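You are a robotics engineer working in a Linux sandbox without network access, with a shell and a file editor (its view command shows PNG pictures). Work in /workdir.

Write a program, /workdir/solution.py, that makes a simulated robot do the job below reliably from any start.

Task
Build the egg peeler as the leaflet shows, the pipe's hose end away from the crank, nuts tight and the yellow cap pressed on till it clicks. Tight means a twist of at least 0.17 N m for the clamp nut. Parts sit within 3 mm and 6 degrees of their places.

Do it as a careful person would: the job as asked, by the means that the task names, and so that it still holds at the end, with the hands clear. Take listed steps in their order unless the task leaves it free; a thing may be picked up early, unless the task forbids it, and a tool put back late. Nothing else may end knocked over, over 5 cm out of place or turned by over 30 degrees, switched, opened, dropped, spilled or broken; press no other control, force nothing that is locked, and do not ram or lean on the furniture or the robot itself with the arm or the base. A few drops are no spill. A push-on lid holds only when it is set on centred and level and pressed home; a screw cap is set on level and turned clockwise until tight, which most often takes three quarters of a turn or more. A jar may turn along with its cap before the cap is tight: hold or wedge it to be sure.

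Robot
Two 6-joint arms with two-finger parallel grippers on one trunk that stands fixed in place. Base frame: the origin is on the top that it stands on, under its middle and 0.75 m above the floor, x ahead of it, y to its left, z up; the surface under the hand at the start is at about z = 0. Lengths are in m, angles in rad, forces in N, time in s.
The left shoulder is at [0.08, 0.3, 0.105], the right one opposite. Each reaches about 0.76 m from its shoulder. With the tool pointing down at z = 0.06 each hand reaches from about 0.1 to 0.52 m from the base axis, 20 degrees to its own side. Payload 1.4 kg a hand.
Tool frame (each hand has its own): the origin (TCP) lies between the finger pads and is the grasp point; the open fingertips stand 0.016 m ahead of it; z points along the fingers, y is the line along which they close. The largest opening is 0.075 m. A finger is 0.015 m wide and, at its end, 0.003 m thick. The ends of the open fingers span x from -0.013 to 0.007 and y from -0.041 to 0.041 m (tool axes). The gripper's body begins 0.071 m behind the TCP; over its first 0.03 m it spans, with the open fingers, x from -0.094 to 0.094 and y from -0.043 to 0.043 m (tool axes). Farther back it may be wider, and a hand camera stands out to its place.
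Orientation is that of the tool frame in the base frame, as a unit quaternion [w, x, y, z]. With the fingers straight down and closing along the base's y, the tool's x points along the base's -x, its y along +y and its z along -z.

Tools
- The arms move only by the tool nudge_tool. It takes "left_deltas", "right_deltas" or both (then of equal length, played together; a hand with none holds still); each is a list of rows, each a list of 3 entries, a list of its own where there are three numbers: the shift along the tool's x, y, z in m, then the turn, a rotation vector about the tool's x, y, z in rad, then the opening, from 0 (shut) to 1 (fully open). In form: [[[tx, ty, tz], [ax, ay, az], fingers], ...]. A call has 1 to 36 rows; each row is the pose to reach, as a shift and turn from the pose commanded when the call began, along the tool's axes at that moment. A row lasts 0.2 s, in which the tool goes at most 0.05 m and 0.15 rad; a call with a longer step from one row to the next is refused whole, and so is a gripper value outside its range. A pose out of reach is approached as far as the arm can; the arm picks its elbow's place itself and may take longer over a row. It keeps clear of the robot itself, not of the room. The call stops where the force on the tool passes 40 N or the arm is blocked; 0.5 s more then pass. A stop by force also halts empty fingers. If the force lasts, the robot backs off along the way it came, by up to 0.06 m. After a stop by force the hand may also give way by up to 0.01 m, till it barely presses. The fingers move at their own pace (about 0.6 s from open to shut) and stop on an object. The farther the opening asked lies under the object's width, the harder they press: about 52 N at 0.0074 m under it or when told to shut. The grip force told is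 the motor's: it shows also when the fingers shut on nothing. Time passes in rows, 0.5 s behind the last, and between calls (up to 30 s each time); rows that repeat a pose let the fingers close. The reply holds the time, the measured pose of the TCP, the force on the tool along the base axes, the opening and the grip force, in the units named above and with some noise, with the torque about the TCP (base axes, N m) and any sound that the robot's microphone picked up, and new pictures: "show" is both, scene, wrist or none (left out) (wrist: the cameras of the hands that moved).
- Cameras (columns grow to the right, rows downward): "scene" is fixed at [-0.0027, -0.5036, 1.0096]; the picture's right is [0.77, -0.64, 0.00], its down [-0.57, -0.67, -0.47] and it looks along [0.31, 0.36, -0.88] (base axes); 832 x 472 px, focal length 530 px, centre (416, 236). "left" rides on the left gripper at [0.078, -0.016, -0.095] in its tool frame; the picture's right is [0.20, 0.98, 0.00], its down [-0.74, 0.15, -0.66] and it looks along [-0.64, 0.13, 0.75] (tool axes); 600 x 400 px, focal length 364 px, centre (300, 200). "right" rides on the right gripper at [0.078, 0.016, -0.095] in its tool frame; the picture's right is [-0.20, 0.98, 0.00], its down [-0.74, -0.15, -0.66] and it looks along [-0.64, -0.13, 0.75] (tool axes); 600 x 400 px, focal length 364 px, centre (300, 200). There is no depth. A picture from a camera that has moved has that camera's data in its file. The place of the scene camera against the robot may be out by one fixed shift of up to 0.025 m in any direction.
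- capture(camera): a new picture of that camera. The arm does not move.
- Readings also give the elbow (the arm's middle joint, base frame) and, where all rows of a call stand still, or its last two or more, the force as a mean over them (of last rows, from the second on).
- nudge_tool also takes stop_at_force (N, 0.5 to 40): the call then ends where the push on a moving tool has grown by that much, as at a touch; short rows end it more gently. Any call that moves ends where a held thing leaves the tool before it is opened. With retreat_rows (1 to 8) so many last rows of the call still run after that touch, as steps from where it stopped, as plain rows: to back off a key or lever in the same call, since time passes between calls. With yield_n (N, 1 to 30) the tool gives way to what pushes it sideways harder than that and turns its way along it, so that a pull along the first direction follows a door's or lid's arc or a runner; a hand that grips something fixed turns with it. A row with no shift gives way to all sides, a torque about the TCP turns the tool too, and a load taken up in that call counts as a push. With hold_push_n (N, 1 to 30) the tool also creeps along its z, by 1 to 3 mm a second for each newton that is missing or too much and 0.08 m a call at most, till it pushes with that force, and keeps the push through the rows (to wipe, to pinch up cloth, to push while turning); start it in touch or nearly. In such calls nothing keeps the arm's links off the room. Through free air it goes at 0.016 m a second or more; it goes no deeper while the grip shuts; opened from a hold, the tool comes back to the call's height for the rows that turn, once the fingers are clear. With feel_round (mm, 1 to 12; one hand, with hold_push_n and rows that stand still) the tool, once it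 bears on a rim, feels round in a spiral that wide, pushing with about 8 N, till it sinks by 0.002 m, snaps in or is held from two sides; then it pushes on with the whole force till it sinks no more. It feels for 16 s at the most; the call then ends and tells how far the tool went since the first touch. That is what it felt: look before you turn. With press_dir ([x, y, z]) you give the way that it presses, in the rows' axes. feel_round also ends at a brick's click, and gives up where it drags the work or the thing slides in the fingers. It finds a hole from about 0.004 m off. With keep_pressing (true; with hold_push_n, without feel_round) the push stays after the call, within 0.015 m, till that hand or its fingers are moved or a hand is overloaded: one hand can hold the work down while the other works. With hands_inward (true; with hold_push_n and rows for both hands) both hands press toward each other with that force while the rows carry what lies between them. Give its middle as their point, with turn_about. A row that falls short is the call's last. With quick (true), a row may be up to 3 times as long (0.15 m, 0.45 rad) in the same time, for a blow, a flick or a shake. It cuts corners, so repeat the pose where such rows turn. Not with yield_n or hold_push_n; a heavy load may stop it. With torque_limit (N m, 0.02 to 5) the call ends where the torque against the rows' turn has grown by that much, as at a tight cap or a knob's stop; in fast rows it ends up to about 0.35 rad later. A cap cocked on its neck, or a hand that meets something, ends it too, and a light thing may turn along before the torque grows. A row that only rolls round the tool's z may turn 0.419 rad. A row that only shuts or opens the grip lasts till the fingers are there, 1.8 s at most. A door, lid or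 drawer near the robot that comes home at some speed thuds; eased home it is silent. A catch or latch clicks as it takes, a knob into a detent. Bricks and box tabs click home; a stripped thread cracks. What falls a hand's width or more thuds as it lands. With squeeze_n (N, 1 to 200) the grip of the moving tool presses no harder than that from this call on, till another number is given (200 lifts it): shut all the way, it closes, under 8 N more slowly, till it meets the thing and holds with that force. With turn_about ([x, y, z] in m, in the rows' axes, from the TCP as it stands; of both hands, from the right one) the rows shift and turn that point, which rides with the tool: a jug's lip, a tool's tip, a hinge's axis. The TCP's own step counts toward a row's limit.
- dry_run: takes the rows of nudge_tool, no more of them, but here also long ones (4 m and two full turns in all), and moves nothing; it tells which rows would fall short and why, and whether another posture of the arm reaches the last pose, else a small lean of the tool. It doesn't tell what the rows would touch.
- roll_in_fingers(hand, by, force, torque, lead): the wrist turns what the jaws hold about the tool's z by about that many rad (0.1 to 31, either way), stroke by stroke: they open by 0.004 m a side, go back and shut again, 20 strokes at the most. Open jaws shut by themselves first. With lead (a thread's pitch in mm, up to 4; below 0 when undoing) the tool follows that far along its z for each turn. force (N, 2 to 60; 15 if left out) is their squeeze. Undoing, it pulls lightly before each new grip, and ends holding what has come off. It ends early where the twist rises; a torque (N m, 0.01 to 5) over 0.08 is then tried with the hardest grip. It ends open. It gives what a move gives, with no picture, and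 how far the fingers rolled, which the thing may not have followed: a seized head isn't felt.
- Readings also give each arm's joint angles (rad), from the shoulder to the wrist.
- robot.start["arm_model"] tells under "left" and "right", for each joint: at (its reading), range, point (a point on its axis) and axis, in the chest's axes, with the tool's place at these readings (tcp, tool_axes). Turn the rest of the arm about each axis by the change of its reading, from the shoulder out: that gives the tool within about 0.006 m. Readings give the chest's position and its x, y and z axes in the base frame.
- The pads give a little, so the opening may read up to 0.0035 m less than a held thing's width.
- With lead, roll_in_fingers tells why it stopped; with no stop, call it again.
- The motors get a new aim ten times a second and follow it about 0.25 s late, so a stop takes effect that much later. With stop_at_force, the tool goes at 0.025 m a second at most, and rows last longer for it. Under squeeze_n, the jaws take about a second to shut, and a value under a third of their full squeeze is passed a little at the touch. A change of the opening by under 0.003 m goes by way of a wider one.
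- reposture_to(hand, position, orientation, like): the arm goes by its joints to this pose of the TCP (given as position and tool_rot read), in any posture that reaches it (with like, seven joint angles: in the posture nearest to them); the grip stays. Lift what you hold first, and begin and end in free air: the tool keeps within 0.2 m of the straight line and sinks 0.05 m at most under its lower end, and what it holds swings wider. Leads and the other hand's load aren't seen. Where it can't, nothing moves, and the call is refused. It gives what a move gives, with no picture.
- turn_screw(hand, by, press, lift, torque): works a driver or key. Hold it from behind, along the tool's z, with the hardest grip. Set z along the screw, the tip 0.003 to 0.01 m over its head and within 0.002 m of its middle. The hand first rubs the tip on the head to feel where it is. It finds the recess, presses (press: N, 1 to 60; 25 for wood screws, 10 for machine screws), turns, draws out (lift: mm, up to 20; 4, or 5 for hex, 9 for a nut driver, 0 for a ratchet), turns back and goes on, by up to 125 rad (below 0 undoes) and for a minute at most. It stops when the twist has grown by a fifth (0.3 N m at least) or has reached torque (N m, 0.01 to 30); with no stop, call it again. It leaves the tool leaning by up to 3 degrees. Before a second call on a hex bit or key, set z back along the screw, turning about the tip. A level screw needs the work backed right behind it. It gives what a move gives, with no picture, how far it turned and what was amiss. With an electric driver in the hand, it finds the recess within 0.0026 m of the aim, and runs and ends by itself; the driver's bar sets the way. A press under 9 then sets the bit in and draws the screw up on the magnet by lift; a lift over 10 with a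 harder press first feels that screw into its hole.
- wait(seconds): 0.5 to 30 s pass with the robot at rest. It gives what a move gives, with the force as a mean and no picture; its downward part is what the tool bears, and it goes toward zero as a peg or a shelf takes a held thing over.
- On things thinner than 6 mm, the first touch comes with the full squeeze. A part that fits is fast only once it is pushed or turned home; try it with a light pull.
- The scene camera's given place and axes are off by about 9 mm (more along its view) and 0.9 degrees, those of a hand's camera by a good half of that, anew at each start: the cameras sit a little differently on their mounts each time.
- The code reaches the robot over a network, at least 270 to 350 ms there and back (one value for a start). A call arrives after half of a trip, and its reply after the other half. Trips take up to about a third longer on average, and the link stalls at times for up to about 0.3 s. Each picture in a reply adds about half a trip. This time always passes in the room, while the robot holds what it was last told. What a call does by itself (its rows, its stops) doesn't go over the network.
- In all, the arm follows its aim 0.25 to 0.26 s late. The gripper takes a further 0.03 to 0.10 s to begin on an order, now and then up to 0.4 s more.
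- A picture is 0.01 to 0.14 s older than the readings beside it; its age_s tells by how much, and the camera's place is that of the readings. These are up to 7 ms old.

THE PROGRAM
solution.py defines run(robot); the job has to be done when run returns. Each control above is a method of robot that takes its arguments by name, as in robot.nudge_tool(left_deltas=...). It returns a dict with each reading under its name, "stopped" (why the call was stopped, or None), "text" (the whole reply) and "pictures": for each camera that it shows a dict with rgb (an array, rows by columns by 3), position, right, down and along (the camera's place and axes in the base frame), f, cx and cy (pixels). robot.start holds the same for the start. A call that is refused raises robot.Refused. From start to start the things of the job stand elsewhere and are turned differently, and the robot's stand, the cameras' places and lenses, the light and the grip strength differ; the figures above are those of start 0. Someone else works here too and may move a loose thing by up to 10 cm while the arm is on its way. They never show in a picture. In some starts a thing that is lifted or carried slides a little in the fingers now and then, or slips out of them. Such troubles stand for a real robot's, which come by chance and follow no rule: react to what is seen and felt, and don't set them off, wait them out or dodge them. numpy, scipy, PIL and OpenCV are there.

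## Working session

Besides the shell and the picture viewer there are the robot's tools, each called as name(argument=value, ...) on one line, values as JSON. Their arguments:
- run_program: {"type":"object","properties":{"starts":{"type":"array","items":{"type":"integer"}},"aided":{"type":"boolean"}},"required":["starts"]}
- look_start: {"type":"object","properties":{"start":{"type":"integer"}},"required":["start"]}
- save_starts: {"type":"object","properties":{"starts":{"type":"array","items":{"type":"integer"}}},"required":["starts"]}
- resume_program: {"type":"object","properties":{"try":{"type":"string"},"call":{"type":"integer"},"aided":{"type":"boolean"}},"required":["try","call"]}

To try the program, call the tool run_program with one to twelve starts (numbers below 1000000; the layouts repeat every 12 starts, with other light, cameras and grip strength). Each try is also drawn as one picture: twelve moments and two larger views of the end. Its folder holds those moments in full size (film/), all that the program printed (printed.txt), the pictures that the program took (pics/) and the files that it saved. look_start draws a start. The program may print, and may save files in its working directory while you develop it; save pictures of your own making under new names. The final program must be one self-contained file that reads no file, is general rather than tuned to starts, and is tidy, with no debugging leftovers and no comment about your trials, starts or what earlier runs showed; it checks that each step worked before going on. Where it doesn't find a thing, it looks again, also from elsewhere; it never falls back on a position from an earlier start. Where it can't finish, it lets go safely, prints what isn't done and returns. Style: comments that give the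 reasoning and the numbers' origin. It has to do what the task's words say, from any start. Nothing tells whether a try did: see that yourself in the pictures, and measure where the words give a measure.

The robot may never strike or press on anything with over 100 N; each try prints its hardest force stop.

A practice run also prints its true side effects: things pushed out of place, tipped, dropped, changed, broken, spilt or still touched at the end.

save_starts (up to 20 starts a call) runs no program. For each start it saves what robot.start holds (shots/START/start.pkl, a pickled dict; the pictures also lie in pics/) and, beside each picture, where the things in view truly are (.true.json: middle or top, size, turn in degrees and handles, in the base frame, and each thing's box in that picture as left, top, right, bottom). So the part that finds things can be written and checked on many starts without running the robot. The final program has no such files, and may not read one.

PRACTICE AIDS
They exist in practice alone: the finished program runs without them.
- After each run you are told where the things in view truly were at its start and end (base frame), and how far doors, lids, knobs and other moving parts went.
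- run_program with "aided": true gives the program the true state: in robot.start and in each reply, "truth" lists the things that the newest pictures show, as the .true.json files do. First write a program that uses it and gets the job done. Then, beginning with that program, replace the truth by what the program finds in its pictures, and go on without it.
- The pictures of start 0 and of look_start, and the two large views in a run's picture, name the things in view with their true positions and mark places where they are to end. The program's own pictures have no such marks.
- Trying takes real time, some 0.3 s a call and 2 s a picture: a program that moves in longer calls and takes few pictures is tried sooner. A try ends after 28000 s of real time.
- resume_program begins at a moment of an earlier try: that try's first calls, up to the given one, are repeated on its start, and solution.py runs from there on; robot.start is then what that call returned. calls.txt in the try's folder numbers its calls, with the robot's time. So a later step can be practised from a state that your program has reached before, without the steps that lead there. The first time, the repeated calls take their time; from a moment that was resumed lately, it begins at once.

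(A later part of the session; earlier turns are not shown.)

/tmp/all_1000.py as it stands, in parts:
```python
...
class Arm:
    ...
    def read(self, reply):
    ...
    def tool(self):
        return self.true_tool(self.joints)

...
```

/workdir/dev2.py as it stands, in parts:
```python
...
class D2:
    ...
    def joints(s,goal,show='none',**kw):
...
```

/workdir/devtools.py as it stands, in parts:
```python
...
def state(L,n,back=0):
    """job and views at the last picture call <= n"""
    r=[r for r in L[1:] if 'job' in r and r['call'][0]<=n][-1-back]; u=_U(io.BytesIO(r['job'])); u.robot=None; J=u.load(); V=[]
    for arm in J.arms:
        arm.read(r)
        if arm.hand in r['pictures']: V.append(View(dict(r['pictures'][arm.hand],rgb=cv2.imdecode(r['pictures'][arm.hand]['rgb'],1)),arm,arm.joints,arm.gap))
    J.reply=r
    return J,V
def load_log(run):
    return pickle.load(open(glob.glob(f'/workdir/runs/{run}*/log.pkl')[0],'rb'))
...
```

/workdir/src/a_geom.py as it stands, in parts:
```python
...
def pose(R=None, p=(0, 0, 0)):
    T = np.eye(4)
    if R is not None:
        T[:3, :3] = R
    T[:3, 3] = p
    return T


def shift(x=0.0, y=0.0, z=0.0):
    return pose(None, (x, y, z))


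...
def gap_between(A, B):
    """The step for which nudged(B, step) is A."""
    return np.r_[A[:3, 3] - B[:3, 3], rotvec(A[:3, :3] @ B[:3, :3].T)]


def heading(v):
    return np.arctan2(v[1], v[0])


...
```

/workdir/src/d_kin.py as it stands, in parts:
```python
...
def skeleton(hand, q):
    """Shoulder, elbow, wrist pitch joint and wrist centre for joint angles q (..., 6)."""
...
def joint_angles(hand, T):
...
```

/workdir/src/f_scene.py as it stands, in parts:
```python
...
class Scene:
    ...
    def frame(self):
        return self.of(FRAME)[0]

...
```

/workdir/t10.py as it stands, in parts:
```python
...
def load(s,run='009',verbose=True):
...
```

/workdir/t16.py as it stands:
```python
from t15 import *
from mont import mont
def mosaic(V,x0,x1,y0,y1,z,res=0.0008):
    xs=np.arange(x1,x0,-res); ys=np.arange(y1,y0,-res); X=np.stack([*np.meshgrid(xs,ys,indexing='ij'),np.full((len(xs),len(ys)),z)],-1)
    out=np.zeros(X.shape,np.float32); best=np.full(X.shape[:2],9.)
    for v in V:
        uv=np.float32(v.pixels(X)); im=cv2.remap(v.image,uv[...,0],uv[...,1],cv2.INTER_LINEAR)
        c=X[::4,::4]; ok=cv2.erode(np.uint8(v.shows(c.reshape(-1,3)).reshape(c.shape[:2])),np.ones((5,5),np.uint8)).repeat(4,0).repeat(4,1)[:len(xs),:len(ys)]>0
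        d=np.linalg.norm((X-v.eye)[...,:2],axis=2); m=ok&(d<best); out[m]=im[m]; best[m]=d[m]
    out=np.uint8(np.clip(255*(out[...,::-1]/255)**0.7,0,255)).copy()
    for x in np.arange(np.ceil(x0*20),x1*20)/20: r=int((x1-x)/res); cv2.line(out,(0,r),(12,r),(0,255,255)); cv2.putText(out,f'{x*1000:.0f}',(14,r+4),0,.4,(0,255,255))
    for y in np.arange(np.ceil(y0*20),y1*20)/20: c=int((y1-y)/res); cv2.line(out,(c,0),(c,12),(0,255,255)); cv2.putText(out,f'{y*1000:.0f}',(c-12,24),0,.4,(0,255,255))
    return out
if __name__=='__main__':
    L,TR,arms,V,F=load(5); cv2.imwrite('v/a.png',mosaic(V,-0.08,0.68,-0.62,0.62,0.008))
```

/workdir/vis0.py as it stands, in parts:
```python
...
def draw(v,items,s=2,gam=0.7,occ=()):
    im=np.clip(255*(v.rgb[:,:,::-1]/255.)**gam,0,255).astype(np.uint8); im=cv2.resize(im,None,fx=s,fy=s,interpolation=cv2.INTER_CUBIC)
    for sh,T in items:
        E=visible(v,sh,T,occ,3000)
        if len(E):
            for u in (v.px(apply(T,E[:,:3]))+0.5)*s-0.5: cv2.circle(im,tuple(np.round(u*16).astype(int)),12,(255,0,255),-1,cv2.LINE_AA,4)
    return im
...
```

```bash
cd /workdir && cat > t33.py <<'E'
from devtools import *
L=load_log('024_start2')
arms={h:Arm(h,L[0]) for h in HANDS}
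lo,hi=map(int,sys.argv[1:3])
for r in L[1:]:
    n,name,kw=r['call']
    if name!='nudge_tool': continue
    for h,a in arms.items():
        q0=a.joints; a0=joint_angles(h,a.aim); a.read(r)
        if h+'_deltas' in kw:
            m,last=kw[h+'_deltas']; a.aim=a.aim@pose(rot(last[1]),last[0])
            short=any(k.startswith(h+' hand out of reach') for k in r)
            if r['stopped'] or short: a.aim=a.reading
            a1=joint_angles(h,a.aim)
            if h=='left' and lo<=n<=hi: print(n,m,'aim',a1,'lead',(a1-a.joints)/DEG,gap_between(a.aim,a.reading)*U,'F',a.force,'op %.2f'%last[2],(r['stopped'] or '')[:20],short or '')
print([ (k,v) for k,v in L[0]['arm_model']['left'].items()] if len(sys.argv)>3 else '')
E
python t33.py 76 104; python t33.py 112 126 m
```

```text
76 1 aim [-0.8   0.86  0.99  1.16 -0.21  1.43] lead [-0.34 -1.65  2.4  -1.33 -0.59 -0.08] [-2.65  0.78  3.49 -0.02 -0.82 -0.17] F [ 1.2 -1.8 -0.4] op 0.00  
77 3 aim [-0.8   0.83  1.05  1.11 -0.23  1.43] lead [-0.49 -1.45  2.27 -1.29 -1.09 -0.07] [-2.67  0.83  3.02  0.4  -1.1  -0.26] F [ 0.8 -1.6  0.1] op 0.00  
78 5 aim [-0.81  0.84  1.09  1.07 -0.23  1.43] lead [-0.28 -0.64  1.89 -0.86 -0.72 -0.15] [-3.1   2.46 -2.5   0.73 -0.25 -0.02] F [ 0.3 -0.1 -0.4] op 0.00  
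79 3 aim [-0.8   0.85  1.05  1.08 -0.22  1.43] lead [-0.17 -0.52  1.51 -0.67 -0.6  -0.05] [-2.1   2.3  -1.9   0.62 -0.21 -0.02] F [ 0.   2.2 -0.2] op 0.00  
80 1 aim [-0.8   0.85  1.05  1.08 -0.22  1.43] lead [-0.22 -0.7   2.18 -1.15 -0.61 -0.11] [-2.9   2.5  -3.4   0.62 -0.21 -0.02] F [-0.5  0.2 -0.3] op 0.79  
81 7 aim [-0.8   0.86  0.85  1.26 -0.21  1.43] lead [-0.21 -0.28  1.16 -0.25 -0.47 -0.24] [-2.49  1.65 -2.68  0.72  0.11  0.1 ] F [-0.8  0.  -0.3] op 0.79  
82 6 aim [-0.73  0.91  0.6   1.47 -0.02  1.48] lead [ 0.12 -2.05  3.22  3.62 -0.21  0.16] [-16.44  17.23  -0.93   3.39   3.39   0.01] F [ 0.6  0.2 -1.8] op 1.00  
83 1 aim [-0.73  0.91  0.6   1.47 -0.02  1.48] lead [-0.03 -2.05  4.22  3.88 -0.16  0.09] [-20.14  18.53  -6.43   4.19   4.37  -0.07] F [-0.8  1.2 -1.7] op 1.00  
84 4 aim [-0.73  0.75  1.05  1.09 -0.01  1.5 ] lead [-0.1  -1.3   4.06 -1.33 -0.49  0.05] [-6.94  6.83 -9.15  1.32  0.75 -0.02] F [ 2.  -2.3  0.9] op 1.00  
85 1 aim [-0.73  0.75  1.05  1.09 -0.01  1.5 ] lead [-0.17 -1.24  2.96 -1.21 -0.41 -0.07] [-4.74  3.73 -3.85  0.62  0.13  0.  ] F [ 1.5 -2.1  0.7] op 1.00  
86 5 aim [-0.74  0.65  1.29  0.88 -0.04  1.48] lead [-0.48 -0.83  1.4  -0.7  -0.81 -0.21] [-3.31  0.48  0.66  0.43 -0.58 -0.03] F [ 1.  -0.9 -0.3] op 0.92  
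87 3 aim [-0.75  0.66  1.27  0.89 -0.05  1.48] lead [-0.39 -0.5   1.46 -0.74 -0.79 -0.25] [-3.17  1.24 -2.42  0.63 -0.3   0.09] F [-1.4  0.4  0.1] op 0.92  
88 3 aim [-0.75  0.67  1.27  0.89 -0.05  1.48] lead [-0.34 -0.12  0.97 -0.29 -0.77 -0.32] [-2.97  1.58 -3.51  0.84 -0.02  0.2 ] F [ 1.1  0.2 -0.3] op 0.92  
89 3 aim [-0.75  0.67  1.26  0.9  -0.05  1.48] lead [-0.33  0.06  0.83 -0.23 -0.79 -0.42] [-2.74  1.59 -4.31  0.89  0.06  0.31] F [-0.9  0.5  0. ] op 0.92  
90 5 aim [-0.75  0.69  1.31  0.83 -0.05  1.48] lead [-0.34  0.05  1.06 -0.36 -0.8  -0.43] [-3.38  2.1  -5.29  0.95  0.12  0.32] F [ 0.  -0.3  0.7] op 0.92  
91 1 aim [-0.75  0.69  1.31  0.83 -0.05  1.48] lead [-0.25 -0.1   1.25 -0.48 -0.58 -0.12] [-3.28  2.3  -5.09  0.83  0.14  0.04] F [0.7 0.1 0.6] op 0.00  
92 3 aim [-0.74  0.69  1.29  0.83 -0.04  1.48] lead [ 0.01 -0.41  0.96 -0.49 -0.54 -0.16] [-0.6   2.8  -0.8   0.37 -0.28  0.34] F [ 0.2 -0.5  0. ] op 0.00  
93 1 aim [-0.74  0.69  1.29  0.83 -0.04  1.48] lead [-0.19 -0.33  0.79 -0.15 -0.56 -0.2 ] [-2.2   1.9  -1.    0.55 -0.08  0.18] F [1.4 0.  0.3] op 0.83  
94 7 aim [-0.74  0.68  1.15  0.98 -0.03  1.48] lead [-0.22 -0.73  0.99 -0.16 -0.47 -0.14] [-2.68  1.59  1.22  0.36 -0.2   0.07] F [-0.1  0.2 -0.8] op 0.83  
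95 36 aim [-0.62  0.93  0.57  1.44 -0.02 -1.53] lead [-0.14 -2.48  4.74  4.34 -0.49 -0.27] [-24.49  17.62  -6.96   4.17   5.12   0.24] F [ 1.5 -1.1  0.3] op 1.00  
96 2 aim [-0.62  0.93  0.57  1.45 -0.02 -1.54] lead [-0.18 -1.89  3.52  3.82 -0.65 -0.13] [-20.2   14.73  -5.38   3.65   4.08   0.1 ] F [ 1.2 -0.7 -0.7] op 1.00  
97 1 aim [-0.62  0.93  0.57  1.45 -0.02 -1.54] lead [-0.15 -1.77  3.29  3.96 -0.55 -0.14] [-20.2   14.73  -5.38   3.59   4.17   0.12] F [ 0.9 -0.9 -0.9] op 1.00  
98 4 aim [-0.65  1.02  0.57  1.42 -0.01 -1.55] lead [-0.23 -0.56  2.1   3.16 -0.43 -0.14] [-15.94  10.9   -8.01   3.15   3.52  -0.02] F [-1.4  1.5 -1.8] op 1.00  
99 1 aim [-0.65  1.02  0.57  1.42 -0.01 -1.55] lead [-0.22 -0.59  2.2   3.07 -0.39 -0.  ] [-15.94  10.9   -8.11   3.13   3.51  -0.15] F [-1.4  1.1 -1.3] op 1.00  
100 6 aim [-0.66  1.03  0.62  1.46 -0.02 -1.56] lead [-0.19 -1.77  4.05  4.22 -0.55 -0.17] [-23.46  17.83  -5.71   4.38   4.83   0.03] F [-3.5  2.8 -2.2] op 0.84  
101 4 aim [-0.66  1.01  0.65  1.48 -0.02 -1.56] lead [-0.19 -2.    3.88  4.63 -0.68 -0.04] [-24.27  19.01  -2.48   4.51   4.76  -0.11] F [ 0.9 -0.4 -0.8] op 0.84  
102 3 aim [-0.66  1.    0.65  1.48 -0.03 -1.56] lead [-0.18 -1.48  2.51  5.36 -0.86  0.1 ] [-23.11  18.86  -0.88   4.58   4.54  -0.23] F [-0.1  1.4 -1.9] op 0.84  
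103 3 aim [-0.66  1.01  0.62  1.5  -0.03 -1.55] lead [-0.18 -1.55  4.02  6.46 -0.61 -0.08] [-30.87  23.95  -8.09   5.92   6.72  -0.05] F [-2.3  1.8 -2.1] op 0.84  
104 8 aim [-0.65  1.04  0.55  1.38 -0.02 -1.55] lead [-0.08 -2.76  5.79  2.18 -0.21 -0.21] [-19.4   14.6   -6.4    3.29   4.04   0.17] F [-0.5  0.3 -1.3] op 0.84  

112 1 aim [-0.49  0.15  1.49  1.2   0.06  0.45] lead [-0.35 -0.53  0.56  0.12 -0.72  0.06] [-2.59  1.44  0.3   0.69 -0.21 -0.19] F [ 0.9 -0.3 -0.5] op 1.00  
114 22 aim [-0.6   0.85  0.72  1.34 -0.02 -1.45] lead [-0.36 -1.57  3.   -1.34 -0.5  -0.18] [-3.93  0.5  -0.99  0.41 -0.18 -0.07] F [ 1.  -0.9  0.4] op 1.00  
115 1 aim [-0.6   0.85  0.72  1.34 -0.02 -1.45] lead [-0.38 -1.58  3.   -1.32 -0.59 -0.22] [-3.93  0.6  -0.99  0.48 -0.21 -0.03] F [ 1.6 -0.9  0.7] op 1.00  
116 36 aim [-0.77  0.98  0.61  1.44 -0.01  1.53] lead [-0.56 -1.54  3.78  2.6  -0.64 -0.28] [-17.74  12.41  -6.19   3.75   3.1   -0.18] F [ 3.8 -2.3  1.7] op 1.00  
117 2 aim [-0.77  0.99  0.61  1.44 -0.01  1.53] lead [-0.38 -1.51  2.8   1.75 -0.68 -0.19] [-11.87   9.32  -0.76   2.56   1.75  -0.1 ] F [ 0.7 -1.3  0.1] op 1.00  
118 1 aim [-0.77  0.99  0.61  1.44 -0.01  1.53] lead [-0.35 -1.49  2.73  1.78 -0.6  -0.22] [-11.87   9.32  -0.76   2.5    1.8   -0.05] F [ 0.5  0.1 -0.7] op 1.00  
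119 5 aim [-0.78  0.99  0.63  1.48 -0.03  1.52] lead [-0.37 -1.2   2.03  4.07 -0.68 -0.39] [-17.12  14.98   0.18   3.89   3.03   0.07] F [ 1.  -0.6 -0.8] op 0.84  
120 4 aim [-0.78  1.    0.62  1.52 -0.03  1.52] lead [-0.28 -0.77  1.47  5.94 -0.44 -0.36] [-21.44  19.54  -1.12   4.95   4.42   0.11] F [-0.4 -0.3 -0.7] op 0.84  
121 4 aim [-0.78  1.01  0.61  1.55 -0.03  1.52] lead [-0.05  0.98 -2.25  7.28 -0.27 -0.32] [-16.75  16.98   1.52   4.4    4.09   0.27] F [-4.6  4.9 -1.3] op 0.84  
122 3 aim [-0.78  1.    0.61  1.42 -0.02  1.52] lead [0. 0. 0. 0. 0. 0.] [0. 0. 0. 0. 0. 0.] F [-2.2  1.9 -2. ] op 0.84  True
123 3 aim [-0.78  1.    0.61  1.42 -0.02  1.52] lead [-0.    0.05 -0.08  0.02 -0.01 -0.15] [ 0.   -0.   -0.1  -0.01  0.    0.15] F [-1.9  1.9 -1.6] op 0.84  
124 5 aim [-0.78  0.94  0.61  1.42 -0.02  1.52] lead [-0.07 -0.87  0.77 -0.04  0.05 -0.12] [-1.91  0.74  3.76 -0.15 -0.06  0.04] F [ 0.7 -1.1 -0.2] op 0.84  
125 36 aim [-0.78  0.94  0.59  1.42 -0.02  1.53] lead [0. 0. 0. 0. 0. 0.] [0. 0. 0. 0. 0. 0.] F [ 3.3 -2.6  0.5] op 1.00  True
126 4 aim [-0.78  0.93  0.61  1.43 -0.19  1.52] lead [-0.06  0.97 -2.1  -0.77 -0.39 -0.14] [ 6.69 -5.81  2.82 -1.09 -1.63  0.13] F [ 1.9 -3.2 -0.1] op 1.00  
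[('at', [0.00663, 0.44593, 0.0, 1.36834, 1.3453, 1.56312, 0.00576]), ('range', [[-2.58309, 3.01942], [-1.53589, 2.05949], [0.0, 0.0], [0.03491, 3.05433], [-1.53589, 1.53589], [0.03491, 3.10669], [-2.05949, 2.05949]]), ('point', [[0.06, 0.3, -0.0409], [0.08, 0.2998, 0.0], [0.08, 0.2998, 0.0], [0.1939, 0.2991, 0.2382], [0.4461, 0.2974, 0.2374], [0.4843, 0.2972, 0.1627], [0.4441, 0.2972, 0.1281]]), ('axis', [[0.0, 0.0, -1.0], [0.0066, 1.0, 0.0], [0.0, 0.0, 0.0], [0.0066, 1.0, 0.0], [0.0066, 1.0, 0.0], [0.9998, -0.0066, -0.0179], [0.018, 0.0075, 0.9998]]), ('slides', [False, False, False, False, False, False, False]), ('tcp', [0.3978, 0.2962, -0.0021]), ('tool_axes', [[-0.9998, 0.0009, 0.018], [0.0008, 1.0, -0.0075], [-0.018, -0.0075, -0.9998]])]
```

```bash
cd /workdir && cat > t34.py <<'E'
from devtools import *
L=load_log('024_start2')
J,V=state(L,118)
for a in J.arms: print(a.hand,a.zeros/DEG,sag(a.hand,a.joints)/DEG,a.errors[6:])
for h in HANDS:
    Q=np.array([r[h+'_joint angles'] for r in L if h+'_joint angles' in r]); print(h,Q.min(0),Q.max(0))
for r in L[1:]:
    if r['call'][0] in (82,83,95,96,99,100,101,102,103,104,114,116,117,119,120,121,122): print(r['call'][0],r.get('left_joint angles'),r.get('left_wrist_torque'),r.get('left_contact_force'),[k for k in r if 'reach' in k or 'short' in k])
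ims=[]
for n in (60,62,66,85,99,129):
    J,V=state(L,n); v=V[0]; a=v.arm; pan=J.scene.of(PAN)[0]
    items=[(FRAME.shape,J.scene.frame.pose),(PAN.shape,v.tool@a.hold if a.load else pan.pose)]
    ims.append(draw(v,items,1)[::-1,::-1])
cv2.imwrite('v/a.png',np.vstack([np.hstack(ims[:3]),np.hstack(ims[3:])]))
E
python t34.py
```

```text
left [ 0.24 -0.14 -0.29  5.02  1.46  1.68] [ 0.    0.93  0.35  0.06  0.04 -0.02] [ 0.43 -0.33 -1.07 -0.38 -0.01  0.36  0.11  0.57  0.13 -0.79  1.26]
right [-0.1   0.12 -0.24  0.07  0.67 -3.  ] [ 0.    0.23  0.36  0.19  0.   -0.  ] [-0.22 -0.04 -0.3  -0.37 -0.02 -0.13 -0.11 -0.57  0.8  -0.23 -0.51]
left [-1.34 -0.81  0.    0.34  0.61  0.58 -1.91] [1.51 1.09 0.   2.45 1.47 2.47 1.96]
right [-1.67 -0.67  0.    1.04  1.03  0.59 -1.84] [1.4  0.47 0.   2.2  1.44 2.51 1.87]
82 [0.737, 0.942, 0.0, 0.553, 1.398, 1.588, -1.482] [-0.18, -0.19, -0.03] [0.6, 0.2, -1.8] []
83 [0.735, 0.944, 0.0, 0.529, 1.398, 1.588, -1.482] [-0.19, -0.24, 0.02] [-0.8, 1.2, -1.7] []
95 [0.62, 0.976, 0.0, 0.492, 1.367, 1.581, 1.522] [-0.19, -0.27, -0.01] [1.5, -1.1, 0.3] []
96 [0.62, 0.965, 0.0, 0.515, 1.377, 1.581, 1.536] [-0.12, -0.18, 0.01] [1.2, -0.7, -0.7] []
99 [0.644, 1.033, 0.0, 0.529, 1.368, 1.576, 1.553] [-0.14, -0.18, 0.02] [-1.4, 1.1, -1.3] []
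100 [0.653, 1.056, 0.0, 0.555, 1.377, 1.583, 1.553] [-0.22, -0.25, -0.01] [-3.5, 2.8, -2.2] []
101 [0.653, 1.04, 0.0, 0.588, 1.391, 1.581, 1.557] [-0.18, -0.26, 0.02] [0.9, -0.4, -0.8] []
102 [0.653, 1.033, 0.0, 0.597, 1.395, 1.581, 1.557] [-0.2, -0.24, 0.03] [-0.1, 1.4, -1.9] []
103 [0.653, 1.038, 0.0, 0.557, 1.381, 1.588, 1.553] [-0.24, -0.36, -0.03] [-2.3, 1.8, -2.1] []
104 [0.651, 1.082, 0.0, 0.464, 1.339, 1.585, 1.55] [-0.16, -0.17, -0.01] [-0.5, 0.3, -1.3] []
114 [0.595, 0.871, 0.0, 0.674, 1.358, 1.583, 1.445] [0.03, 0.0, -0.02] [1.0, -0.9, 0.4] []
116 [0.756, 1.011, 0.0, 0.538, 1.396, 1.571, -1.539] [-0.16, -0.14, 0.0] [3.8, -2.3, 1.7] []
117 [0.759, 1.011, 0.0, 0.569, 1.401, 1.571, -1.538] [-0.11, -0.09, 0.03] [0.7, -1.3, 0.1] []
119 [0.775, 1.019, 0.0, 0.59, 1.412, 1.587, -1.525] [-0.18, -0.18, -0.01] [1.0, -0.6, -0.8] []
120 [0.777, 1.012, 0.0, 0.595, 1.414, 1.593, -1.522] [-0.23, -0.21, 0.0] [-0.4, -0.3, -0.7] []
121 [0.778, 0.99, 0.0, 0.649, 1.422, 1.592, -1.522] [-0.22, -0.28, -0.03] [-4.6, 4.9, -1.3] []
122 [0.775, 0.997, 0.0, 0.616, 1.417, 1.59, -1.522] [-0.23, -0.24, 0.02] [-2.2, 1.9, -2.0] ['left hand out of reach, approached as far as the arm can']
```

View /workdir/v/a.png

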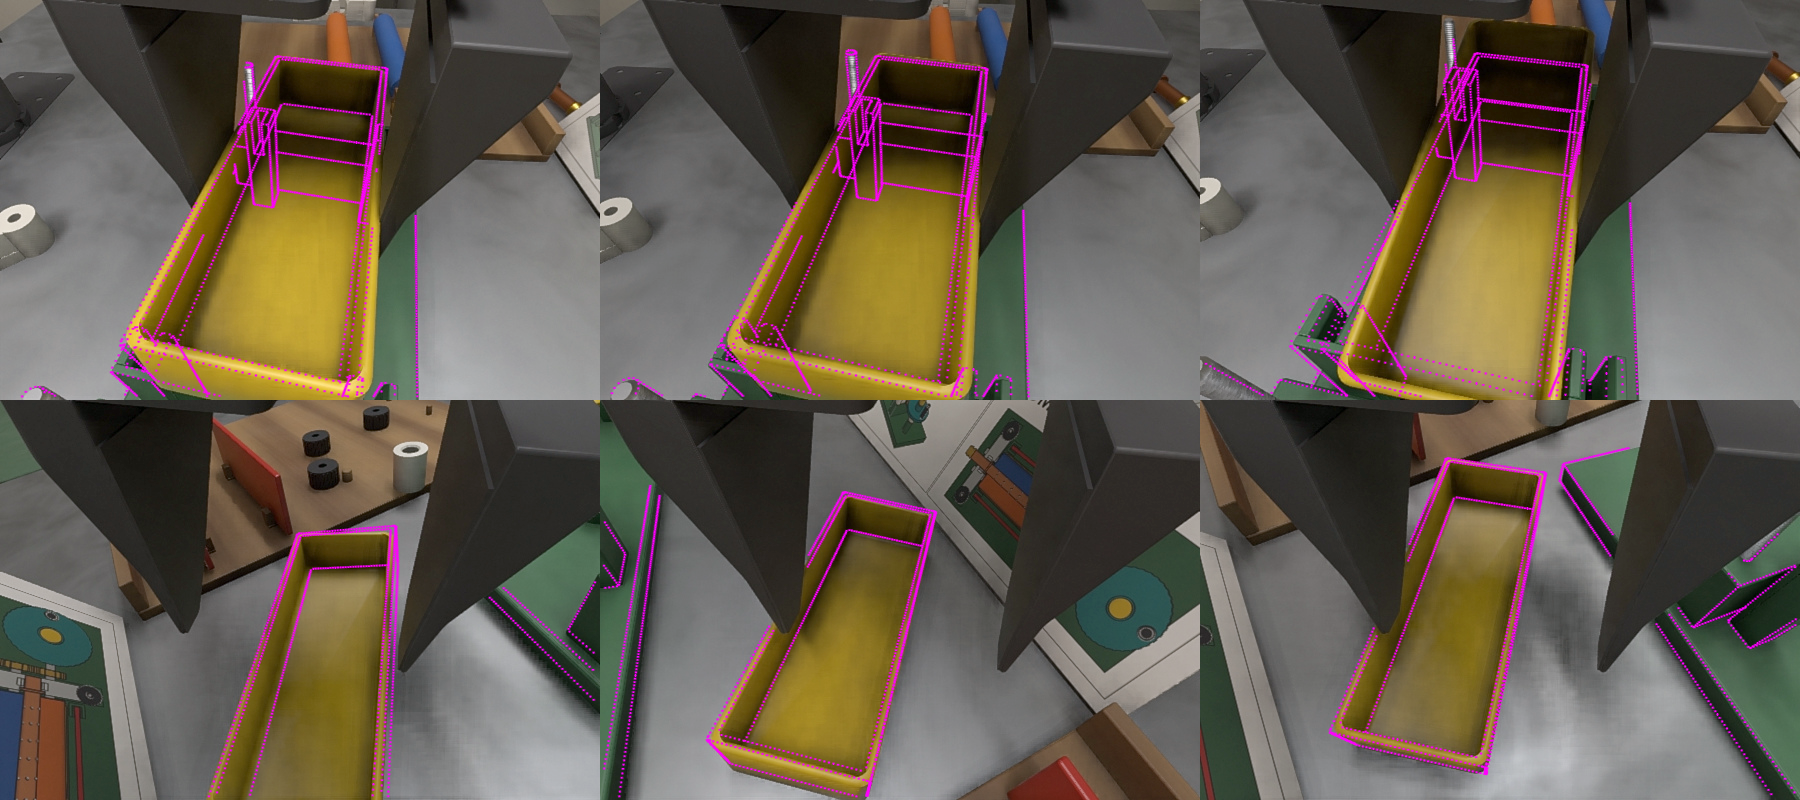

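View /workdir/runs/024_start2/film.png

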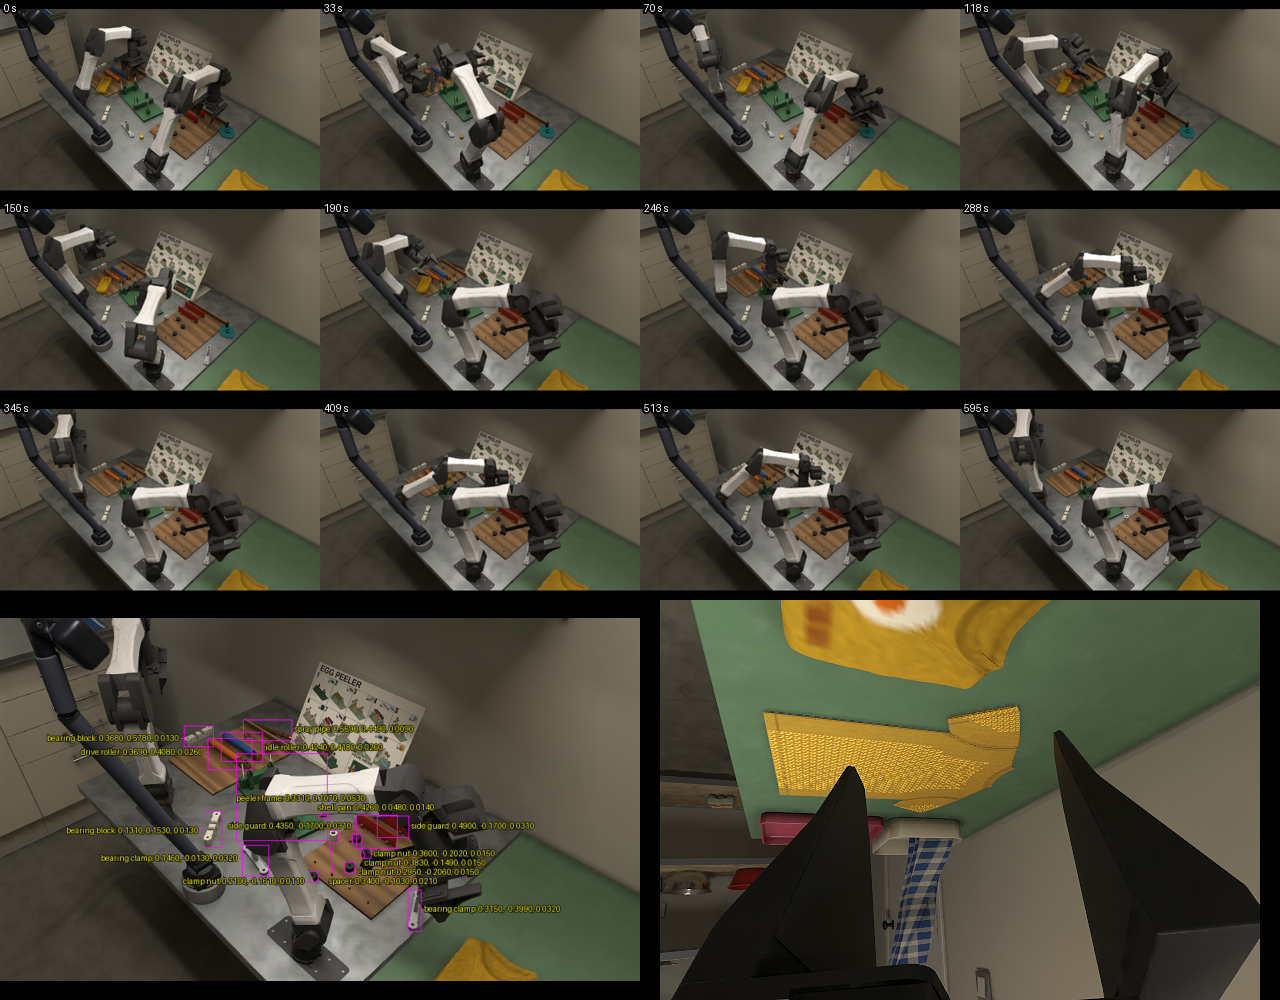

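```bash
cd /workdir && ls runs/024_start2/film; cat > t35.py <<'E'
from devtools import *
import re
# everywhere in all logs: wrist torque about the pitch axis against the pitch reading
for f in sorted(glob.glob('runs/*/log.pkl')):
    if not any(k in f for k in ('009','024','021')): continue
    L=pickle.load(open(f,'rb'))
    for h in HANDS:
        R=[r for r in L if h+'_joint angles' in r and h+'_wrist_torque' in r]
        Q=np.array([r[h+'_joint angles'] for r in R]); T=np.array([r[h+'_wrist_torque'] for r in R])
        tp=T[:,0]*np.sin(Q[:,0])+T[:,1]*np.cos(Q[:,0])
        k=np.argsort(Q[:,4])[-3:]
        print(f[5:16],h[0],'max pitch',Q[k,4],'elbow',Q[k,3],'tp',tp[k],'| big',[(Q[i,3],Q[i,4],round(tp[i],2)) for i in np.argsort(-abs(tp))[:2] if abs(tp[i])>0.15].__repr__().replace('np.float64',''))
    del L
E
python t35.py
```

```text
00_0s.png
01_33s.png
02_70s.png
03_118s.png
04_150s.png
05_190s.png
06_246s.png
07_288s.png
08_345s.png
09_409s.png
10_513s.png
11_595s.png
009_start0/ l max pitch [1.42 1.43 1.43] elbow [1.62 1.72 2.09] tp [-0.06 -0.02  0.02] | big []
009_start0/ r max pitch [1.42 1.43 1.44] elbow [1.72 1.29 2.09] tp [0.03 0.01 0.02] | big []
009_start1/ l max pitch [1.42 1.42 1.44] elbow [1.62 1.72 2.09] tp [-0.01 -0.01  0.  ] | big []
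009_start1/ r max pitch [1.42 1.43 1.44] elbow [1.62 1.71 2.09] tp [0.01 0.02 0.04] | big []
009_start10 l max pitch [1.42 1.43 1.44] elbow [1.62 1.71 2.09] tp [-0.03  0.03 -0.04] | big []
009_start10 r max pitch [1.42 1.43 1.45] elbow [1.72 1.28 2.08] tp [0.02 0.01 0.02] | big []
009_start11 l max pitch [1.42 1.42 1.44] elbow [1.62 1.71 2.09] tp [ 0.04 -0.03 -0.02] | big []
009_start11 r max pitch [1.43 1.43 1.44] elbow [1.72 1.28 2.1 ] tp [ 0.03  0.01 -0.01] | big []
009_start2/ l max pitch [1.42 1.43 1.44] elbow [1.62 1.71 2.09] tp [ 0.02 -0.01 -0.03] | big []
009_start2/ r max pitch [1.43 1.43 1.44] elbow [1.72 1.28 2.09] tp [0.03 0.   0.03] | big []
009_start3/ l max pitch [1.41 1.42 1.43] elbow [2.1  1.62 1.71] tp [-0.01 -0.04 -0.01] | big []
009_start3/ r max pitch [1.42 1.43 1.43] elbow [2.09 1.28 1.7 ] tp [ 0.03 -0.01 -0.01] | big []
009_start4/ l max pitch [1.41 1.43 1.44] elbow [1.63 1.71 2.09] tp [-0.02 -0.03  0.01] | big []
009_start4/ r max pitch [1.42 1.43 1.44] elbow [1.29 1.71 2.09] tp [ 0.01 -0.   -0.02] | big []
009_start5/ l max pitch [1.42 1.42 1.44] elbow [1.3  1.72 2.09] tp [-0.02 -0.01 -0.03] | big []
009_start5/ r max pitch [1.43 1.44 1.45] elbow [1.71 2.09 1.26] tp [-0.02  0.03 -0.01] | big []
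009_start6/ l max pitch [1.43 1.44 1.45] elbow [1.71 1.27 2.09] tp [-0.06  0.02 -0.02] | big []
009_start6/ r max pitch [1.42 1.43 1.43] elbow [1.62 1.72 2.09] tp [-0.01 -0.    0.01] | big []
009_start7/ l max pitch [1.42 1.43 1.44] elbow [1.62 1.71 2.09] tp [-0.01 -0.04  0.02] | big []
009_start7/ r max pitch [1.43 1.43 1.45] elbow [1.72 1.28 2.09] tp [-0.02  0.01 -0.01] | big []
009_start8/ l max pitch [1.42 1.43 1.44] elbow [1.62 1.71 2.09] tp [-0.02 -0.01  0.  ] | big []
009_start8/ r max pitch [1.42 1.43 1.44] elbow [1.72 1.28 2.09] tp [ 0.02 -0.02  0.01] | big []
009_start9/ l max pitch [1.42 1.43 1.45] elbow [1.62 1.72 2.09] tp [ 0.01 -0.01  0.02] | big []
009_start9/ r max pitch [1.42 1.44 1.45] elbow [1.72 2.09 1.28] tp [-0.01  0.04  0.01] | big []
021_start1/ l max pitch [1.31 1.31 1.31] elbow [1.59 1.59 1.59] tp [-0.01  0.01 -0.03] | big []
021_start1/ r max pitch [1.45 1.46 1.46] elbow [1.52 1.14 1.14] tp [0.04 0.01 0.02] | big [((1.401), (1.321), (0.33)), ((1.398), (1.323), (0.29))]
024_start2/ l max pitch [1.47 1.47 1.47] elbow [0.97 0.97 0.92] tp [-0.11 -0.13 -0.17] | big [((0.557), (1.381), (-0.43)), ((1.134), (1.265), (0.39))]
024_start2/ r max pitch [1.44 1.44 1.44] elbow [1.39 1.39 1.39] tp [0.05 0.02 0.02] | big []
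```

```bash
cd /workdir && python -c "
import cv2,numpy as np
a=[cv2.imread('runs/024_start2/film/'+f) for f in ('07_288s.png','09_409s.png')]
print(a[0].shape)
h,w=a[0].shape[:2]
cv2.imwrite('v/a.png',np.hstack([cv2.resize(x[:int(h*.7),int(w*.15):int(w*.75)],None,fx=1700/w/1.2,fy=1700/w/1.2) for x in a]))"; cat > t34.py <<'E'
from devtools import *
L=load_log('024_start2')
J,V=state(L,99)
print([(t.kind.name,t.place*1000,heading(t.pose[:,0])/DEG) for t in J.scene.things if t.kind not in PARTS])
for n in (83,85,97,99,118,129):
    J,V=state(L,n); a=V[0].arm; print(n,a.tool[:3,3]*1000,a.tool[:3,2],a.tool[:3,0],V[0].eye*1000,skeleton('left',a.joints)[1:].ravel()*1000)
E
python t34.py
```

```text
(400, 640, 3)
[('frame', array([331.59, 107.17,   0.07]), np.float64(-100.07162128370736)), ('tray', array([ 380.51, -222.47,    0.  ]), np.float64(-0.4878672635416146)), ('tray', array([382.16, 409.69,   0.  ]), np.float64(-0.2357719594409355)), ('leaflet', array([552.11, -64.29,   0.  ]), np.float64(-1.2679805029780566))]
83 [491.32  -7.22  99.61] [ 0.13 -0.12 -0.98] [ 0.62  0.78 -0.01] [511.02  72.61 185.93] [233.62 143.23 259.61 410.29 -16.3  343.04 424.93 -29.52 271.72]
85 [479.55   6.27  59.99] [ 0.12 -0.12 -0.99] [ 0.63  0.78 -0.02] [501.08  86.   145.97] [212.49 164.49 294.21 400.9   -2.94 303.83 415.16 -15.61 232.33]
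97 [478.7  -34.44  95.36] [ 0.15 -0.12 -0.98] [-0.63 -0.78 -0.  ] [432.38 -91.82 189.03] [253.13 162.43 255.08 447.33  24.1  337.42 464.31  12.01 266.42]
99 [468.37 -44.25  57.56] [ 0.09 -0.08 -0.99] [-0.64 -0.77  0.01] [ 427.67 -104.79  151.85] [256.97 151.99 240.72 452.55   5.02 302.14 464.94  -4.29 229.78]
118 [477.23 -14.75  56.02] [ 0.04 -0.06 -1.  ] [ 0.68  0.73 -0.02] [510.75  57.1  145.06] [237.06 132.07 244.56 415.06 -36.75 303.24 423.6  -44.85 230.18]
129 [465.53  27.77  51.49] [ 0.06  0.18 -0.98] [0.68 0.71 0.17] [496.64  76.37 155.81] [228.63 134.55 256.34 407.3  -40.74 287.55 407.79 -41.22 213.55]
```

View /workdir/v/a.png

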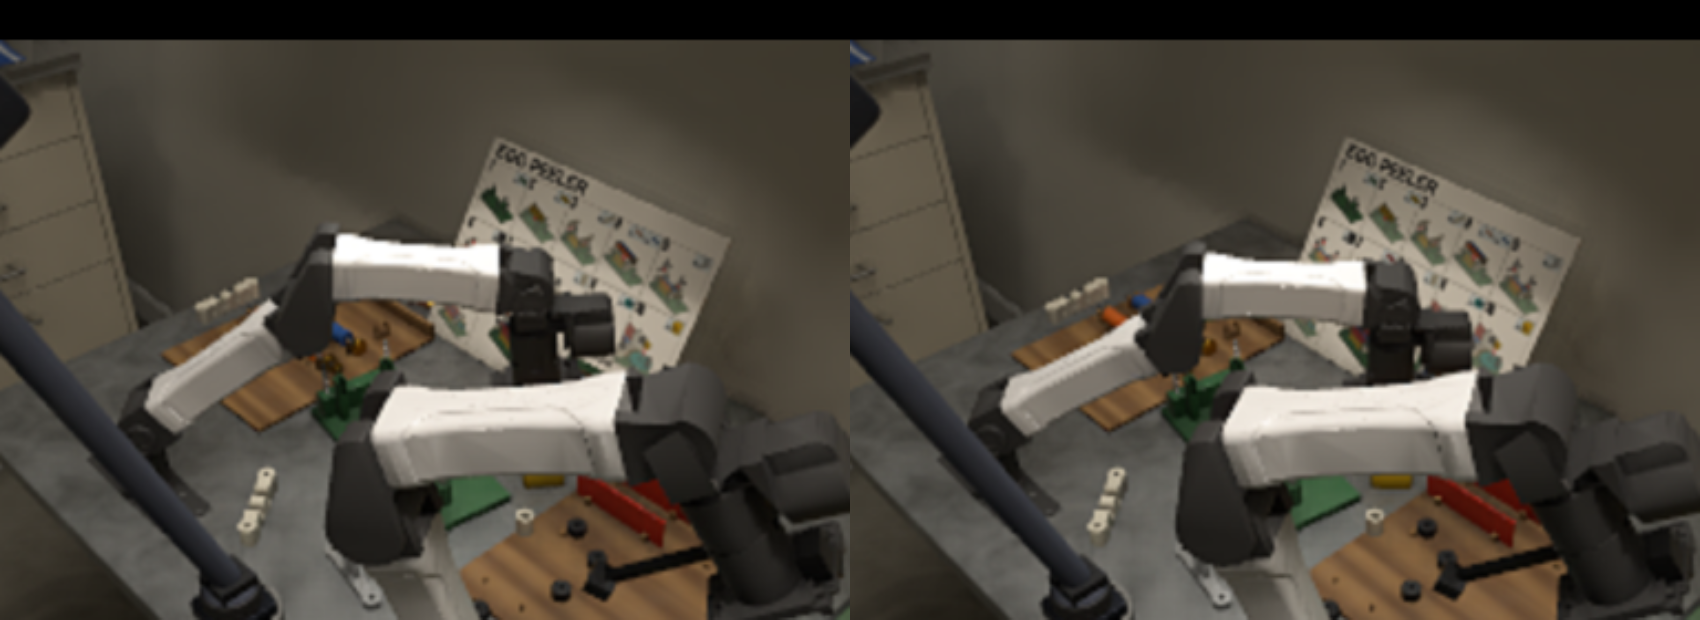

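```bash
cd /workdir && cat > t34.py <<'E'
from devtools import *
L=load_log('024_start2')
J,V=state(L,99); a=J.arms[0]
print(a.foot)
for r in L[1:]:
    if 'left_joint angles' in r:
        a.read(r); Q=r['left_joint angles']; T=r['left_wrist_torque']; tp=T[0]*np.sin(Q[0])+T[1]*np.cos(Q[0])
        q=joint_angles('left',a.tool); S=shift(*a.foot[:3,3]); qb=joint_angles('left',a.foot@a.reading)+a.zeros
        if tp<-0.12 or q[3]>1.53: print(r['call'][0],a.joints[1:4],q[1:4],qb[1:4],round(tp,2))
E
python t34.py | awk 'NR<5 || NR%2==0'; sed -n 1,60p t17.py | head -5; grep -l "cal3.pkl" *.py
```

```text
[[ 1.    0.   -0.01  0.02]
 [ 0.    1.    0.    0.  ]
 [ 0.01 -0.    1.   -0.01]
 [ 0.    0.    0.    1.  ]]
83 [0.94 0.53 1.4 ] [nan nan nan] [nan nan nan] -0.31
96 [0.97 0.51 1.38] [nan nan nan] [nan nan nan] -0.22
98 [1.03 0.54 1.36] [nan nan nan] [nan nan nan] -0.23
100 [1.06 0.55 1.38] [nan nan nan] [nan nan nan] -0.33
102 [1.03 0.6  1.39] [nan nan nan] [nan nan nan] -0.31
104 [1.09 0.45 1.35] [nan nan nan] [nan nan nan] -0.23
114 [0.87 0.67 1.36] [1.08 0.3  1.62] [1.05 0.32 1.6 ] 0.02
116 [1.01 0.54 1.39] [nan nan nan] [nan nan nan] -0.21
118 [1.01 0.56 1.41] [nan nan nan] [nan nan nan] -0.14
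120 [1.01 0.59 1.41] [nan nan nan] [nan nan nan] -0.31
122 [1.   0.61 1.42] [nan nan nan] [nan nan nan] -0.33
124 [0.96 0.6  1.42] [nan nan nan] [nan nan nan] -0.32
126 [0.92 0.65 1.44] [1.06 0.4  1.64] [1.04 0.4  1.63] -0.25
128 [0.96 0.72 1.45] [1.08 0.52 1.61] [1.06 0.52 1.61] -0.16
130 [0.97 0.74 1.42] [1.09 0.54 1.58] [1.07 0.54 1.58] -0.0
139 [0.86 0.89 1.46] [0.94 0.76 1.59] [0.92 0.76 1.59] -0.2
141 [0.93 0.53 1.42] [nan nan nan] [nan nan nan] -0.36
149 [0.77 0.84 1.44] [0.88 0.67 1.6 ] [0.86 0.67 1.59] -0.21
151 [0.77 0.84 1.45] [0.88 0.67 1.6 ] [0.87 0.67 1.59] -0.21
167 [0.75 0.87 1.45] [0.84 0.74 1.59] [0.82 0.74 1.58] -0.02
179 [0.79 1.1  1.22] [0.86 0.98 1.34] [0.85 0.98 1.34] -0.13
182 [0.79 0.93 1.46] [0.88 0.8  1.59] [0.86 0.79 1.59] -0.2
184 [0.62 0.91 1.48] [0.7  0.8  1.59] [0.68 0.8  1.59] -0.17
186 [0.68 0.97 1.47] [0.76 0.85 1.59] [0.74 0.85 1.58] -0.13
from t16 import *
ims=[]
for s,y0 in ((7,-0.22),(10,-0.32),(4,-0.32)):
    L,TR,arms,V,F=load(s); ims.append(mosaic([v for v in V if v.arm.hand=='right'],0.21,0.56,y0-0.14,y0+0.14,0.008,0.0006))
L,TR,arms,V,F=load(10); ims.append(mosaic(V,0.21,0.56,0.17,0.45,0.008,0.0006))
t11.py
t12.py
```

```bash
cd /workdir && cat t11.py | head -40; echo ------; cat t12.py | head -60
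```

```text
from t10 import *
D={}
for s in (4,10,5):
    L,TR,arms,V,F=load(s,'010'); tr=[t for t in TR if 'frame' in t['name']][0]; Ft=shift(*tr['centre'][:2])@turn(EZ,tr['yaw']*DEG); S=[]; prev={}
    for v in V:
        m=fit(v,FRAME.shape,slid(v,FRAME.shape,F,0.012),leeway(30,30,6,10),(4,2.5,1.5,0.8)); h=v.arm.hand
        d=np.sign(v.joints-prev.get(h,v.joints)); prev[h]=v.joints
        if m.score>0.55: S.append((h,v.joints,inv(v.pose)@m.pose,np.linalg.inv(m.certainty),d))
    D[s]=(S,Ft,{h:measure_mount(mkview(L[3],A(h)))[0] for h in HANDS})
pickle.dump(D,open('cal3.pkl','wb'))
------
from lib import *
D=pickle.load(open('cal3.pkl','rb'))
def torques(h,q):
    P=skeleton(h,q); T=tool_pose(h,q); G=apply(T,[-.04,0,-.11]); e=np.array([np.cos(q[0]),np.sin(q[0]),0]); ax=np.cross(EZ,e)
    ms=[((P[0]+P[1])/2,1.0),((P[1]+P[2])/2,1.0),(P[3],0.6),(G,0.9)]
    t=[sum(m*((X-P[j])@e) for X,m in ms[j:]) for j in range(3)]
    a5=(turns(2,q[0])@turns(1,q[1:4].sum()))[:3,0]; mom=np.cross(G-P[3],-EZ*0.9)
    return np.array([0,*t,mom@a5,mom@T[:3,2]])*9.8
def run(s,use,show=False):
    S,Ft,m0=D[s]; TQ=[torques(h,q) for h,q,*_ in S]
    Ws=[np.linalg.cholesky(np.linalg.inv(c+np.linalg.inv(leeway(.3,.3,.05,.05)))).T for _,_,_,c,_ in S]
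    def errs(x):
        F=nudged(Ft,np.r_[x[:2]*MM,0,0,0,x[2]*DEG]); out=[]
        for (h,q,seen,c,d),tq in zip(S,TQ):
            y=x[3+26*HANDS.index(h):][:26]; sn=seen.copy(); sn[:3,3]*=1+y[24]/100*('scale' in use); sn[2,3]*=1+y[25]/100*('f' in use)
            qq=q+DEG*(y[:6]+y[12:18]*tq*('sag' in use)+y[18:24]*d*('play' in use)+y[18:24]*np.tanh(tq/0.3)*('gplay' in use))
            out.append(gap_between(tool_pose(h,qq)@nudged(m0[h],y[6:12]/U)@sn,F))
        return np.array(out)
    sig=np.r_[50,50,50,np.tile([2,2,2,2,2,4,1,1,1,.3,.3,.3]+[1]*6+[.5]*6+[2,2],2)]
    sol=least_squares(lambda x:np.r_[np.concatenate([W@e for W,e in zip(Ws,errs(x))]),x/sig],np.zeros(55),loss='soft_l1',f_scale=2)
    print(s,use,'cost',round(sol.cost),'frame',sol.x[:3],'res',(errs(sol.x)*U).std(0))
    if show:
        for i in (0,1): y=sol.x[3+26*i:][:26]; print('    ',y[:6],y[6:12],y[12:18],y[18:24],y[24:])
for s in D:
    for use in ([],['sag'],['play'],['gplay','sag'],['scale','f'],['sag','play','scale','f']): run(s,use,len(use)==4 or use==['sag'])
```

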